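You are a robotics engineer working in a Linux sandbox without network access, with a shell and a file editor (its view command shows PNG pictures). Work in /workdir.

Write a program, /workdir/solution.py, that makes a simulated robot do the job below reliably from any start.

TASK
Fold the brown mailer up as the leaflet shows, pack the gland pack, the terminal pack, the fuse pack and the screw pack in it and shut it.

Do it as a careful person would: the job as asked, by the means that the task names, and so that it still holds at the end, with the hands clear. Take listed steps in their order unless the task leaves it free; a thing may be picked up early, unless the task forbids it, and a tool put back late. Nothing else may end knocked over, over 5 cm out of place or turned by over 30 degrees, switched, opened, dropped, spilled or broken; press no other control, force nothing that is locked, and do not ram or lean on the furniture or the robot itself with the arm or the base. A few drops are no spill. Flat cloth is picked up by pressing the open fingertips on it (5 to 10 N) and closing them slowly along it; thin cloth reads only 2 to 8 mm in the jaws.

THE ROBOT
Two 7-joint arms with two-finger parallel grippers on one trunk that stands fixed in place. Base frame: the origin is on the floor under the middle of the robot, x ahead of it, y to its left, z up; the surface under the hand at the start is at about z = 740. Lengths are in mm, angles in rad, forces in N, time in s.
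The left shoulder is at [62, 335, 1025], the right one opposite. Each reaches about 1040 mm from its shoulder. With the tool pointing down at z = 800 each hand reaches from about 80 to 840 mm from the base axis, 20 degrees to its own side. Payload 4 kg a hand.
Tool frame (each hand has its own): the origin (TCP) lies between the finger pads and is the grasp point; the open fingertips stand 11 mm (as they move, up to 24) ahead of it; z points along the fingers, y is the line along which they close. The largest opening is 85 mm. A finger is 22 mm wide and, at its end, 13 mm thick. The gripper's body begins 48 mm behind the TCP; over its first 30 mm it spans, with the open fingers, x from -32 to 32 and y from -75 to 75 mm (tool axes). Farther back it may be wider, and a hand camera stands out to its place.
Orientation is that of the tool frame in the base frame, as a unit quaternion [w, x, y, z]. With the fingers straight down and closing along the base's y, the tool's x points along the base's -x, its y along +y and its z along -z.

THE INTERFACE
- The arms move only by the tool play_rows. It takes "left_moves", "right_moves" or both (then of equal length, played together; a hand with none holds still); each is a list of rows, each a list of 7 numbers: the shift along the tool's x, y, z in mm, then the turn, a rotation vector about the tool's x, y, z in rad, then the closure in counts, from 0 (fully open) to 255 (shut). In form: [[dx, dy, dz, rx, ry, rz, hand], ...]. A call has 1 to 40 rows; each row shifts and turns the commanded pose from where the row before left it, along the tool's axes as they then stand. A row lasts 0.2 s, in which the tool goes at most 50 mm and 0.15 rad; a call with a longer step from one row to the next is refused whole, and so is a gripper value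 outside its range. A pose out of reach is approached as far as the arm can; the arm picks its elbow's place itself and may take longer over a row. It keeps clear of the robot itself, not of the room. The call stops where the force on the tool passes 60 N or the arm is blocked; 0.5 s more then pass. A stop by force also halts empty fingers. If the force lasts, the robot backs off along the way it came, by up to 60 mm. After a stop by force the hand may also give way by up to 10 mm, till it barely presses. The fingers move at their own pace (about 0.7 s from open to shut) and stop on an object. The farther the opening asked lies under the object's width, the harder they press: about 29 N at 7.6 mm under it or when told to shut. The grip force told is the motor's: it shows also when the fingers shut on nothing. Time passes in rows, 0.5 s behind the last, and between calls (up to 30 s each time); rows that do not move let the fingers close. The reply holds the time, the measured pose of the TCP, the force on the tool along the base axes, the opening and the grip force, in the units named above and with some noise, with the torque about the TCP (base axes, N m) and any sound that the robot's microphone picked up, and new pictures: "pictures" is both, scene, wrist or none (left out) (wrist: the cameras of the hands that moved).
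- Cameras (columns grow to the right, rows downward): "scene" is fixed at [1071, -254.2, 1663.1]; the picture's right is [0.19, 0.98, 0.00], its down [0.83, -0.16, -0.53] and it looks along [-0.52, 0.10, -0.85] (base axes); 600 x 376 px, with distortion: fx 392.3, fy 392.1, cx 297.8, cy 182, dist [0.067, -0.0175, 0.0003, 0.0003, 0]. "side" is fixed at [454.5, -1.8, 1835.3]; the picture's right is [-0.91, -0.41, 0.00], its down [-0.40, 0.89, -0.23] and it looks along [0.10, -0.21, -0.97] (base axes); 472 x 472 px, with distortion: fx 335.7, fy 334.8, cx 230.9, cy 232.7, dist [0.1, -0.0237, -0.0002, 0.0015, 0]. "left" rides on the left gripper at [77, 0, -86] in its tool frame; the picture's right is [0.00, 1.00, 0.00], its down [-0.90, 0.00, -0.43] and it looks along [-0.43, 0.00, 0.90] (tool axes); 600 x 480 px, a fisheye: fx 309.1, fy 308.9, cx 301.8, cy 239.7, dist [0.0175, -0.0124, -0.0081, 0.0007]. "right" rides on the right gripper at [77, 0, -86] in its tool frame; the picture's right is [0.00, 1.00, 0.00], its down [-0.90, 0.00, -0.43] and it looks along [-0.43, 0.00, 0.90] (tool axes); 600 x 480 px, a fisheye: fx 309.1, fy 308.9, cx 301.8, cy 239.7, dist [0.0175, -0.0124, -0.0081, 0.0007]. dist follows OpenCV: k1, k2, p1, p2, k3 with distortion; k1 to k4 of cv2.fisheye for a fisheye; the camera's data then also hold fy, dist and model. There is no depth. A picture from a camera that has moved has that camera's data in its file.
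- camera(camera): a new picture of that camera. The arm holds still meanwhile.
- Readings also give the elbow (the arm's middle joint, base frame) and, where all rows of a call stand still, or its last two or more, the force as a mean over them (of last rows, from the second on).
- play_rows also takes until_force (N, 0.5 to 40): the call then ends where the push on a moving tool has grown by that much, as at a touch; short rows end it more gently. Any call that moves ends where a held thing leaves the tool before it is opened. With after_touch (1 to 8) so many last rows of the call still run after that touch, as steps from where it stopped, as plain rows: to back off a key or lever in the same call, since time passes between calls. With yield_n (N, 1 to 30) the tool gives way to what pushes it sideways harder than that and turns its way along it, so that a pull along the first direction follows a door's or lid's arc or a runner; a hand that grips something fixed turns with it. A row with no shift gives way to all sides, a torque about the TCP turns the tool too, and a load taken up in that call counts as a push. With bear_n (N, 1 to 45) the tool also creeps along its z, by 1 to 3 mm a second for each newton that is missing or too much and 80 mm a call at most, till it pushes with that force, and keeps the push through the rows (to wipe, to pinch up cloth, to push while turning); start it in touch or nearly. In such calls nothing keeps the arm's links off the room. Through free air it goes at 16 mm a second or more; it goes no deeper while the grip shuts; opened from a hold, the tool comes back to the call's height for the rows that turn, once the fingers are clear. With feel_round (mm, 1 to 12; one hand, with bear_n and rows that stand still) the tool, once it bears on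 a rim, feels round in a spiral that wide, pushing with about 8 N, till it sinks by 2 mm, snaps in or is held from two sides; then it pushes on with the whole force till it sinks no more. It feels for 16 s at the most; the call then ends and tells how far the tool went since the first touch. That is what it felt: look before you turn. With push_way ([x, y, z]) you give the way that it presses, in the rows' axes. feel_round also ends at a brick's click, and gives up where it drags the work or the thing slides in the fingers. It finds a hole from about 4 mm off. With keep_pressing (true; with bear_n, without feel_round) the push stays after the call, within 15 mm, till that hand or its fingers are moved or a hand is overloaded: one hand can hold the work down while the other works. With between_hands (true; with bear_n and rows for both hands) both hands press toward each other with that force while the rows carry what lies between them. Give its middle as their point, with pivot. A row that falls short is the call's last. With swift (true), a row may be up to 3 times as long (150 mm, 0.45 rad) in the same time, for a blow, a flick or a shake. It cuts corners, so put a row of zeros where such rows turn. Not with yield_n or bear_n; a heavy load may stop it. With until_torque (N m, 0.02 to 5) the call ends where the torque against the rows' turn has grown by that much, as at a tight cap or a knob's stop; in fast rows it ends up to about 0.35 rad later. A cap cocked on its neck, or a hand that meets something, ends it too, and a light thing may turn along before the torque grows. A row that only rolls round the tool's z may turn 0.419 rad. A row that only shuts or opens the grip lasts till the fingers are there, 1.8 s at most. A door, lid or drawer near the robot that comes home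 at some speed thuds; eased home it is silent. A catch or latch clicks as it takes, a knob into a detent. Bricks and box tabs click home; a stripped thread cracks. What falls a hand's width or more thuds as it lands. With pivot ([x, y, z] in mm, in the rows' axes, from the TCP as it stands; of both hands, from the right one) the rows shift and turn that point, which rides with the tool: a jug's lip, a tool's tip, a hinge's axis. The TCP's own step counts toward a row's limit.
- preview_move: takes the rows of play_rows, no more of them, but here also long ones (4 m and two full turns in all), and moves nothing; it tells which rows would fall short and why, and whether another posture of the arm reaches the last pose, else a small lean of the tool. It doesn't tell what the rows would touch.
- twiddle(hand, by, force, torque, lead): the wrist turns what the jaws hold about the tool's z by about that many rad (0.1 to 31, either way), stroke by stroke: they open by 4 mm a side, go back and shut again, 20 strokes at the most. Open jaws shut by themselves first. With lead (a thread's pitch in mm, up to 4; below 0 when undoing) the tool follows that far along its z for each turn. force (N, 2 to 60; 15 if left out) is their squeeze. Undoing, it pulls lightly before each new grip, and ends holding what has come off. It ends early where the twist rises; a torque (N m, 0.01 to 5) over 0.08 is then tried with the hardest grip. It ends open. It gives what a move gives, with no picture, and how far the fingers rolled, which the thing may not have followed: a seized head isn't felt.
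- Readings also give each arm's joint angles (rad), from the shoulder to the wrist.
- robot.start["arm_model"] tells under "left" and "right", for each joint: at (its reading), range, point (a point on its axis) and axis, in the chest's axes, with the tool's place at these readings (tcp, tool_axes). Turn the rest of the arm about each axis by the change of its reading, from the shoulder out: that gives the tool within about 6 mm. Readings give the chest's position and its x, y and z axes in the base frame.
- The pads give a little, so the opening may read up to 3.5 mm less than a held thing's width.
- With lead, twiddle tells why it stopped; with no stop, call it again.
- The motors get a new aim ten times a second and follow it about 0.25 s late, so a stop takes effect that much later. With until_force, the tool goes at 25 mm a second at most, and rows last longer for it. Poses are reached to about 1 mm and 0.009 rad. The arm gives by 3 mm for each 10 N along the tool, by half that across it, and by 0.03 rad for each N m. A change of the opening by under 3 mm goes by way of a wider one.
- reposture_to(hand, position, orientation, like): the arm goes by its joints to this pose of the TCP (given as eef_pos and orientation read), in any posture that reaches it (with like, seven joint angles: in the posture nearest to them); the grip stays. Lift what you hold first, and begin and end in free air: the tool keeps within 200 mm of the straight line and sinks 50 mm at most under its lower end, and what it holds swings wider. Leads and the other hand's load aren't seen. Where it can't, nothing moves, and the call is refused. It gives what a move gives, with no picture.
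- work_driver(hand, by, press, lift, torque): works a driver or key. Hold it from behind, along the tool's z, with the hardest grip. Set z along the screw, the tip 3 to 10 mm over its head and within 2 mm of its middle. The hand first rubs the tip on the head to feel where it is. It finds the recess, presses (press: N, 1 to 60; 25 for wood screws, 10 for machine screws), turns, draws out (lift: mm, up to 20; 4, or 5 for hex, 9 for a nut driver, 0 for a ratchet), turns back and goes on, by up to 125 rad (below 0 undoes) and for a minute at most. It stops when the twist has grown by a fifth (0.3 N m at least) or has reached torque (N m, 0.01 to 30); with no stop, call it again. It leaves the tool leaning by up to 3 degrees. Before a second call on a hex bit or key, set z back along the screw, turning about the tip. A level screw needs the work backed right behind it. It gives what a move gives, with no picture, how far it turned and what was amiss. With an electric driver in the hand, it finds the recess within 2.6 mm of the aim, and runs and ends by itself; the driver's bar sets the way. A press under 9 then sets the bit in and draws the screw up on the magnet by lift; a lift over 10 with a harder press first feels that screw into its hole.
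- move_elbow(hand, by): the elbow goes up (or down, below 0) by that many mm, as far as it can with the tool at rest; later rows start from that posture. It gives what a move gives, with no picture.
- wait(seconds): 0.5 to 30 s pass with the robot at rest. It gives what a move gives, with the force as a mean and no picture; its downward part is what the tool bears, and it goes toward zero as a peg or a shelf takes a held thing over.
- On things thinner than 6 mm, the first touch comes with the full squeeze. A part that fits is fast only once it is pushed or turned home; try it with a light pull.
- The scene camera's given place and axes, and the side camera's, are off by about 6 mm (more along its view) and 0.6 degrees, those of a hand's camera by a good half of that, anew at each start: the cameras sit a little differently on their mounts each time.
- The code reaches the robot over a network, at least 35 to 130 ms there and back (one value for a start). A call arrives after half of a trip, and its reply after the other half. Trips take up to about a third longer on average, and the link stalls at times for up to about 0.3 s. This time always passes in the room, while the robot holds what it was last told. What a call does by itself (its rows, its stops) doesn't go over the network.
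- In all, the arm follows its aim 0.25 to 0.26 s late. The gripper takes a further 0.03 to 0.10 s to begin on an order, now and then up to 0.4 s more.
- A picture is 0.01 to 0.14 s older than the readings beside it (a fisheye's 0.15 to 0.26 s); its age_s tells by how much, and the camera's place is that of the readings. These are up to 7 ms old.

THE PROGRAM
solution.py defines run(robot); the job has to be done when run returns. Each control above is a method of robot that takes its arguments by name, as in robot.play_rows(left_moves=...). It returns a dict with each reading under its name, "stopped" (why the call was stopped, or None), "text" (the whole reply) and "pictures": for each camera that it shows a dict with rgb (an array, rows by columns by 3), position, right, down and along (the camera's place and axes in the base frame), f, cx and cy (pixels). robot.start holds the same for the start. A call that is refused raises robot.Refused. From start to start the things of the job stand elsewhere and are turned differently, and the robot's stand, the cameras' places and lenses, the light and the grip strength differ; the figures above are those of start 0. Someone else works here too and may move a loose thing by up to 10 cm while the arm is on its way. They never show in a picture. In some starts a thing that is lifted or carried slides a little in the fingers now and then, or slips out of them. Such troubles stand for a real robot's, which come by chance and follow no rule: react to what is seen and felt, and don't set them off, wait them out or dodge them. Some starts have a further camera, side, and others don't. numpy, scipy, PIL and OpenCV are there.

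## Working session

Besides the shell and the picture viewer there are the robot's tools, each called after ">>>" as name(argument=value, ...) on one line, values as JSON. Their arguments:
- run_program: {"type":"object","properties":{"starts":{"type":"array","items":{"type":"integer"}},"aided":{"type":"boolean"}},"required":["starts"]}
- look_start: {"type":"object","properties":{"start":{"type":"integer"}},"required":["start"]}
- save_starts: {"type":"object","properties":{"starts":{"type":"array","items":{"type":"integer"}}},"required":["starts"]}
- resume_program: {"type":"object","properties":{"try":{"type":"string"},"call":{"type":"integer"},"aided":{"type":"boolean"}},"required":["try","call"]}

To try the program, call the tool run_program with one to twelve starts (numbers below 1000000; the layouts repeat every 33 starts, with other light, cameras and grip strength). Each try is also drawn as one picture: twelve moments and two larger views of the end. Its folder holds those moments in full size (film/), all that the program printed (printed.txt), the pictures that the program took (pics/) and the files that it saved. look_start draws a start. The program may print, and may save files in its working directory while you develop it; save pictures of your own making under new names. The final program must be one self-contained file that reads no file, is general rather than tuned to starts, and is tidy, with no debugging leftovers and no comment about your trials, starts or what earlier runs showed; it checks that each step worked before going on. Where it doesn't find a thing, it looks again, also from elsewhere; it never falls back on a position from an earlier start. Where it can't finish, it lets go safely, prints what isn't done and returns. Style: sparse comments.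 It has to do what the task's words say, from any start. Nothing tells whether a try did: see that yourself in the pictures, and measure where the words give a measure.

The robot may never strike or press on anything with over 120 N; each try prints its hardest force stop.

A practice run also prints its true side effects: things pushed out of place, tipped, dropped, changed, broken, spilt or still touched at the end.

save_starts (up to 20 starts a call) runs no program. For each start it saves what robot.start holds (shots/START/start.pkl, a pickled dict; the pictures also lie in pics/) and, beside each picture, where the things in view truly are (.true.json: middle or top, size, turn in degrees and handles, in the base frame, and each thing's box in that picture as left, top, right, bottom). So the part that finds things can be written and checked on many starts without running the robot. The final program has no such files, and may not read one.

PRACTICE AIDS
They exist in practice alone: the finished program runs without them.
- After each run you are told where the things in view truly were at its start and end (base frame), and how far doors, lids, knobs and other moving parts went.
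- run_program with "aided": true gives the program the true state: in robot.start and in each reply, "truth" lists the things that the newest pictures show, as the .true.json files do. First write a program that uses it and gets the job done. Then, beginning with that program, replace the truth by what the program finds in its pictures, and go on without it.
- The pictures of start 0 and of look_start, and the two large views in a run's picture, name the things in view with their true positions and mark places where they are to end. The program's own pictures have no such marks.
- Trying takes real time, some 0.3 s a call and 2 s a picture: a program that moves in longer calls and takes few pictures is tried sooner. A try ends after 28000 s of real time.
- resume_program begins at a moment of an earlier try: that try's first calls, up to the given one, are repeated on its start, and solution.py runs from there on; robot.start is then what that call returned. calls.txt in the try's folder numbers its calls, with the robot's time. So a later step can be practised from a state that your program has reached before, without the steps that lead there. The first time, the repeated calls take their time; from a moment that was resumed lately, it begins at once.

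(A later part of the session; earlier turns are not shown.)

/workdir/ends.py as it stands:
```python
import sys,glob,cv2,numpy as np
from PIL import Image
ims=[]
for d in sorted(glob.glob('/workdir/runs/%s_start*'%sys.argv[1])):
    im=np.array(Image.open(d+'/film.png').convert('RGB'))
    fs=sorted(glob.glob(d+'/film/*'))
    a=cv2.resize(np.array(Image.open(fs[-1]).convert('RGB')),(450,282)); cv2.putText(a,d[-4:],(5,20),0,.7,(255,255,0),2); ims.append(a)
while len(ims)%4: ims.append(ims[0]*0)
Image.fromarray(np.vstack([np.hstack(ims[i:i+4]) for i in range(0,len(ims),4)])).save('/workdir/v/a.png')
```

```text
truly, at the start (base frame, mm): brown mailer middle [487.0, 82.0, 741.0], turned -56.0 degrees; gland pack middle [460.0, 370.0, 751.0], turned 17.0 degrees; brown mailer inside top [491.0, 84.0, 743.0], turned -56.0 degrees; terminal pack middle [675.0, -175.0, 750.0], turned 4.0 degrees; fuse pack middle [561.0, 390.0, 749.0], turned -65.0 degrees; screw pack middle [429.0, -153.0, 749.0], turned -43.0 degrees; brown mailer right front ear middle [482.0, -77.0, 741.0], turned to -0.0 degrees (shut 90.0, open 0.0); brown mailer right wall top middle [583.0, -58.0, 741.0], turned to 0.0 degrees (shut 90.0, open 0.0); brown mailer right inner wall middle [602.0, -86.0, 741.0], turned to 0.0 degrees (shut 90.0, open 0.0); brown mailer right outer wall middle [563.0, -29.0, 741.0], turned to 0.0 degrees (shut 90.0, open 0.0); brown mailer right back ear middle [638.0, 29.0, 741.0], turned to 0.0 degrees (shut 90.0, open 0.0); brown mailer front wall middle [409.0, 29.0, 741.0], turned to 0.0 degrees (shut 90.0, open 0.0); brown mailer left lid wing middle [580.0, 285.0, 741.0], turned to 0.0 degrees (shut 90.0, open 0.0); brown mailer left back ear middle [493.0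, 242.0, 741.0], turned to 0.0 degrees (shut 90.0, open 0.0); brown mailer back wall middle [566.0, 136.0, 741.0], turned to -0.0 degrees (shut 90.0, open 0.0); brown mailer right lid wing middle [710.0, 94.0, 741.0], turned to 0.0 degrees (shut 90.0, open 0.0)
truly, at the end (base frame, mm): brown mailer middle [469.0, 0.0, 741.0], turned 89.0 degrees; brown mailer right wall top middle [470.0, 100.0, 805.0], turned to 90.3 degrees (shut 90.0, open 0.0); brown mailer left wall top middle [467.0, -100.0, 804.0], turned to 92.5 degrees (shut 90.0, open 0.0); brown mailer right outer wall middle [470.0, 104.0, 773.0], turned to 89.6 degrees (shut 90.0, open 0.0); brown mailer left outer wall middle [467.0, -104.0, 773.0], turned to 89.6 degrees (shut 90.0, open 0.0); brown mailer right lid wing middle [467.0, 92.0, 782.0], turned to 88.9 degrees (shut 90.0, open 0.0); brown mailer left lid wing middle [464.0, -92.0, 782.0], turned to 88.8 degrees (shut 90.0, open 0.0); brown mailer right inner wall middle [470.0, 96.0, 773.0], turned to 89.1 degrees (shut 90.0, open 0.0); brown mailer left inner wall middle [467.0, -96.0, 773.0], turned to 87.0 degrees (shut 90.0, open 0.0); brown mailer lid middle [464.0, 0.0, 805.0], turned to 92.5 degrees (shut 90.0, open 0.0); brown mailer back wall middle [403.0, 1.0, 773.0], turned to 86.7 degrees (shut 90.0, open 0.0); brown mailer tuck flap middle [528.0, -1.0, 778.0], turned to 86.9 degrees (shut 90.0, open 0.0); brown mailer front wall middle [532.0, -1.0, 773.0], turned to 91.0 degrees (shut 90.0, open 0.0)
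truly, parts that move: brown mailer right front ear turns from 90 (shut) to 0 (open) degrees: -0 at the start, -27.8 to 158.6 on the way, 89.6 at the end; brown mailer right wall top turns from 90 (shut) to 0 (open) degrees: 0 at the start, -0.3 to 98.5 on the way, 90.3 at the end; brown mailer right inner wall turns from 90 (shut) to 0 (open) degrees: 0 at the start, 0 to 109.7 on the way, 89.1 at the end; brown mailer right outer wall turns from 90 (shut) to 0 (open) degrees: 0 at the start, 0 to 90.5 on the way, 89.6 at the end; brown mailer right back ear turns from 90 (shut) to 0 (open) degrees: 0 at the start, -27.9 to 156 on the way, 89.5 at the end; brown mailer front wall turns from 90 (shut) to 0 (open) degrees: 0 at the start, 0 to 146.5 on the way, 91 at the end; brown mailer left lid wing turns from 90 (shut) to 0 (open) degrees: 0 at the start, -0.4 to 94.7 on the way, 88.8 at the end; brown mailer left back ear turns from 90 (shut) to 0 (open) degrees: 0 at the start, -27.9 to 154.3 on the way, 89.6 at the end
The mailer is folded, packed and shut.

start 1078: the program ran to its end; ended at 717 s after 410 calls; force stops 0; side effects: none; picture: runs/106_start1078/film.png
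truly, at the start (base frame, mm): brown mailer middle [423.0, 16.0, 741.0], turned -110.0 degrees; gland pack middle [342.0, 358.0, 751.0], turned -87.0 degrees; brown mailer inside top [426.0, 15.0, 743.0], turned -110.0 degrees; terminal pack middle [543.0, -368.0, 750.0], turned 92.0 degrees; fuse pack middle [624.0, 240.0, 749.0], turned 141.0 degrees; screw pack middle [328.0, -343.0, 749.0], turned 17.0 degrees; brown mailer right back ear middle [468.0, -137.0, 741.0], turned to 0.0 degrees (shut 90.0, open 0.0); brown mailer right lid wing middle [563.0, -157.0, 741.0], turned to 0.0 degrees (shut 90.0, open 0.0); brown mailer left outer wall middle [468.0, 143.0, 741.0], turned to 0.0 degrees (shut 90.0, open 0.0); brown mailer left wall top middle [480.0, 176.0, 741.0], turned to 0.0 degrees (shut 90.0, open 0.0); brown mailer left front ear middle [377.0, 169.0, 741.0], turned to -0.0 degrees (shut 90.0, open 0.0); brown mailer left inner wall middle [491.0, 208.0, 741.0], turned to 0.0 degrees (shut 90.0, open 0.0); brown mailer right inner wall middle [354.0, -176.0, 741.0], turned to 0.0 degrees (shut 90.0, open 0.0); brown mailer right wall top middle [365.0, -144.0, 741.0], turned to 0.0 degrees (shut 90.0, open 0.0); brown mailer right outer wall middle [377.0, -111.0, 741.0], turned to 0.0 degrees (shut 90.0, open 0.0); brown mailer left back ear middle [555.0, 105.0, 741.0], turned to 0.0 degrees (shut 90.0, open 0.0)
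truly, at the end (base frame, mm): brown mailer middle [469.0, 2.0, 741.0], turned 89.0 degrees; brown mailer right wall top middle [470.0, 102.0, 805.0], turned to 87.2 degrees (shut 90.0, open 0.0); brown mailer left wall top middle [467.0, -99.0, 804.0], turned to 92.1 degrees (shut 90.0, open 0.0); brown mailer right outer wall middle [470.0, 105.0, 773.0], turned to 89.6 degrees (shut 90.0, open 0.0); brown mailer left outer wall middle [467.0, -102.0, 773.0], turned to 89.6 degrees (shut 90.0, open 0.0); brown mailer right lid wing middle [466.0, 94.0, 781.0], turned to 89.0 degrees (shut 90.0, open 0.0); brown mailer right inner wall middle [470.0, 98.0, 774.0], turned to 92.2 degrees (shut 90.0, open 0.0); brown mailer left lid wing middle [464.0, -91.0, 781.0], turned to 88.7 degrees (shut 90.0, open 0.0); brown mailer left inner wall middle [468.0, -95.0, 773.0], turned to 87.5 degrees (shut 90.0, open 0.0); brown mailer right front ear middle [505.0, 101.0, 771.0], turned to 89.6 degrees (shut 90.0, open 0.0); brown mailer lid middle [464.0, 2.0, 804.0], turned to 93.6 degrees (shut 90.0, open 0.0); brown mailer back wall middle [403.0, 2.0, 773.0], turned to 86.7 degrees (shut 90.0, open 0.0); brown mailer tuck flap middle [528.0, 1.0, 776.0], turned to 85.7 degrees (shut 90.0, open 0.0); brown mailer front wall middle [532.0, 1.0, 773.0], turned to 91.1 degrees (shut 90.0, open 0.0)
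truly, parts that move: brown mailer right back ear turns from 90 (shut) to 0 (open) degrees: 0 at the start, -42.8 to 157.1 on the way, 89.5 at the end; brown mailer right lid wing turns from 90 (shut) to 0 (open) degrees: 0 at the start, -0.2 to 95.2 on the way, 89 at the end; brown mailer left outer wall turns from 90 (shut) to 0 (open) degrees: 0 at the start, 0 to 90.5 on the way, 89.6 at the end; brown mailer left wall top turns from 90 (shut) to 0 (open) degrees: 0 at the start, -0.4 to 98.5 on the way, 92.1 at the end; brown mailer left front ear turns from 90 (shut) to 0 (open) degrees: -0 at the start, -27.9 to 158.8 on the way, 90 at the end; brown mailer left inner wall turns from 90 (shut) to 0 (open) degrees: 0 at the start, 0 to 109.3 on the way, 87.5 at the end; brown mailer right inner wall turns from 90 (shut) to 0 (open) degrees: 0 at the start, 0 to 108.9 on the way, 92.2 at the end; brown mailer right wall top turns from 90 (shut) to 0 (open) degrees: 0 at the start, -0.2 to 98.4 on the way, 87.2 at the end
The mailer is folded, packed and shut.
```

```bash
cd /workdir && timeout 60 python3 ends.py 106; cmp solution.py final_106.py && echo same; tail -25 runs/106_start1070/calls.txt | cut -c1-220; grep -n "#" solution.py | head -20; grep -n "open(\|np.load\|pickle\|truth" solution.py
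```

```text
same
342 620.6 s play_rows
343 622.1 s play_rows
344 624.0 s play_rows
345 625.1 s play_rows
346 629.1 s play_rows
347 630.0 s play_rows
348 632.8 s play_rows
349 634.6 s play_rows
350 636.7 s play_rows
351 640.2 s play_rows
352 640.3 s camera
353 640.5 s camera
354 640.7 s camera
355 640.8 s camera
356 645.0 s play_rows
357 648.4 s play_rows
358 648.7 s camera
359 652.3 s play_rows
360 653.9 s play_rows
361 655.5 s play_rows
362 656.9 s play_rows
363 658.4 s play_rows
364 661.6 s play_rows
365 666.6 s play_rows
366 668.0 s play_rows
350:    def open(self, margin):
1015:        allowed = self.room.open(15)
1069:            allowed = self.room.open(0) & (cdist(SPOTS, [aim])[:, 0] < 150) & (cdist(SPOTS, self.others(pack)).min(1) > 36)
1114:        spots = SPOTS[self.room.open(60) & (cdist(SPOTS, others).min(1) > 115) & (cdist(SPOTS, [SHOULDER[hand][:2]])[:, 0] < 675)]
```

View /workdir/runs/106_start1070/film.png

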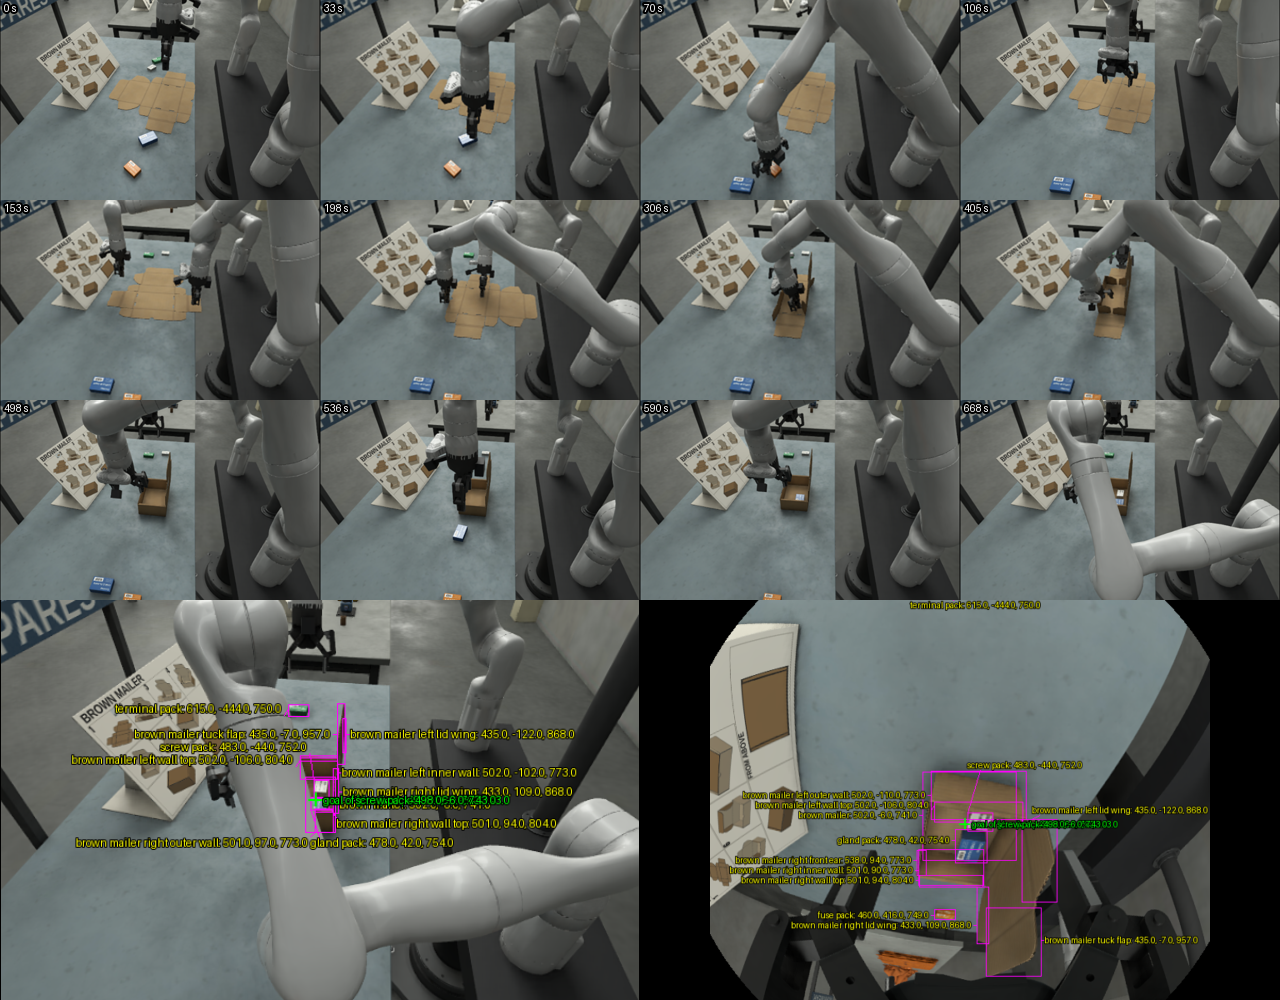

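View /workdir/v/a.png

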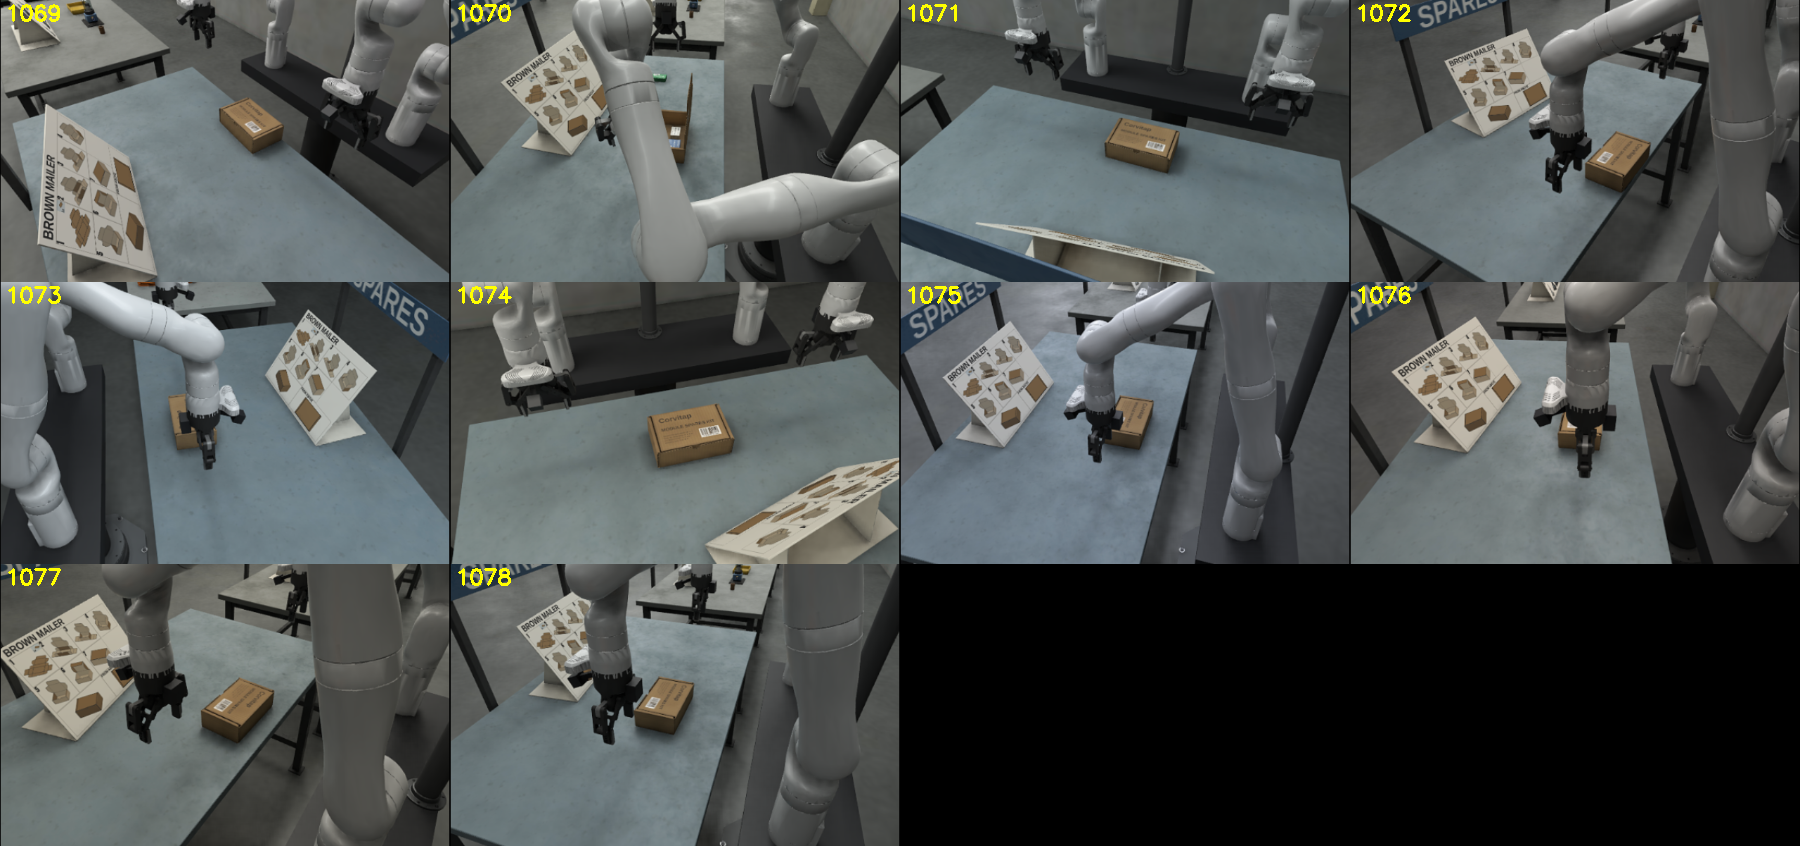

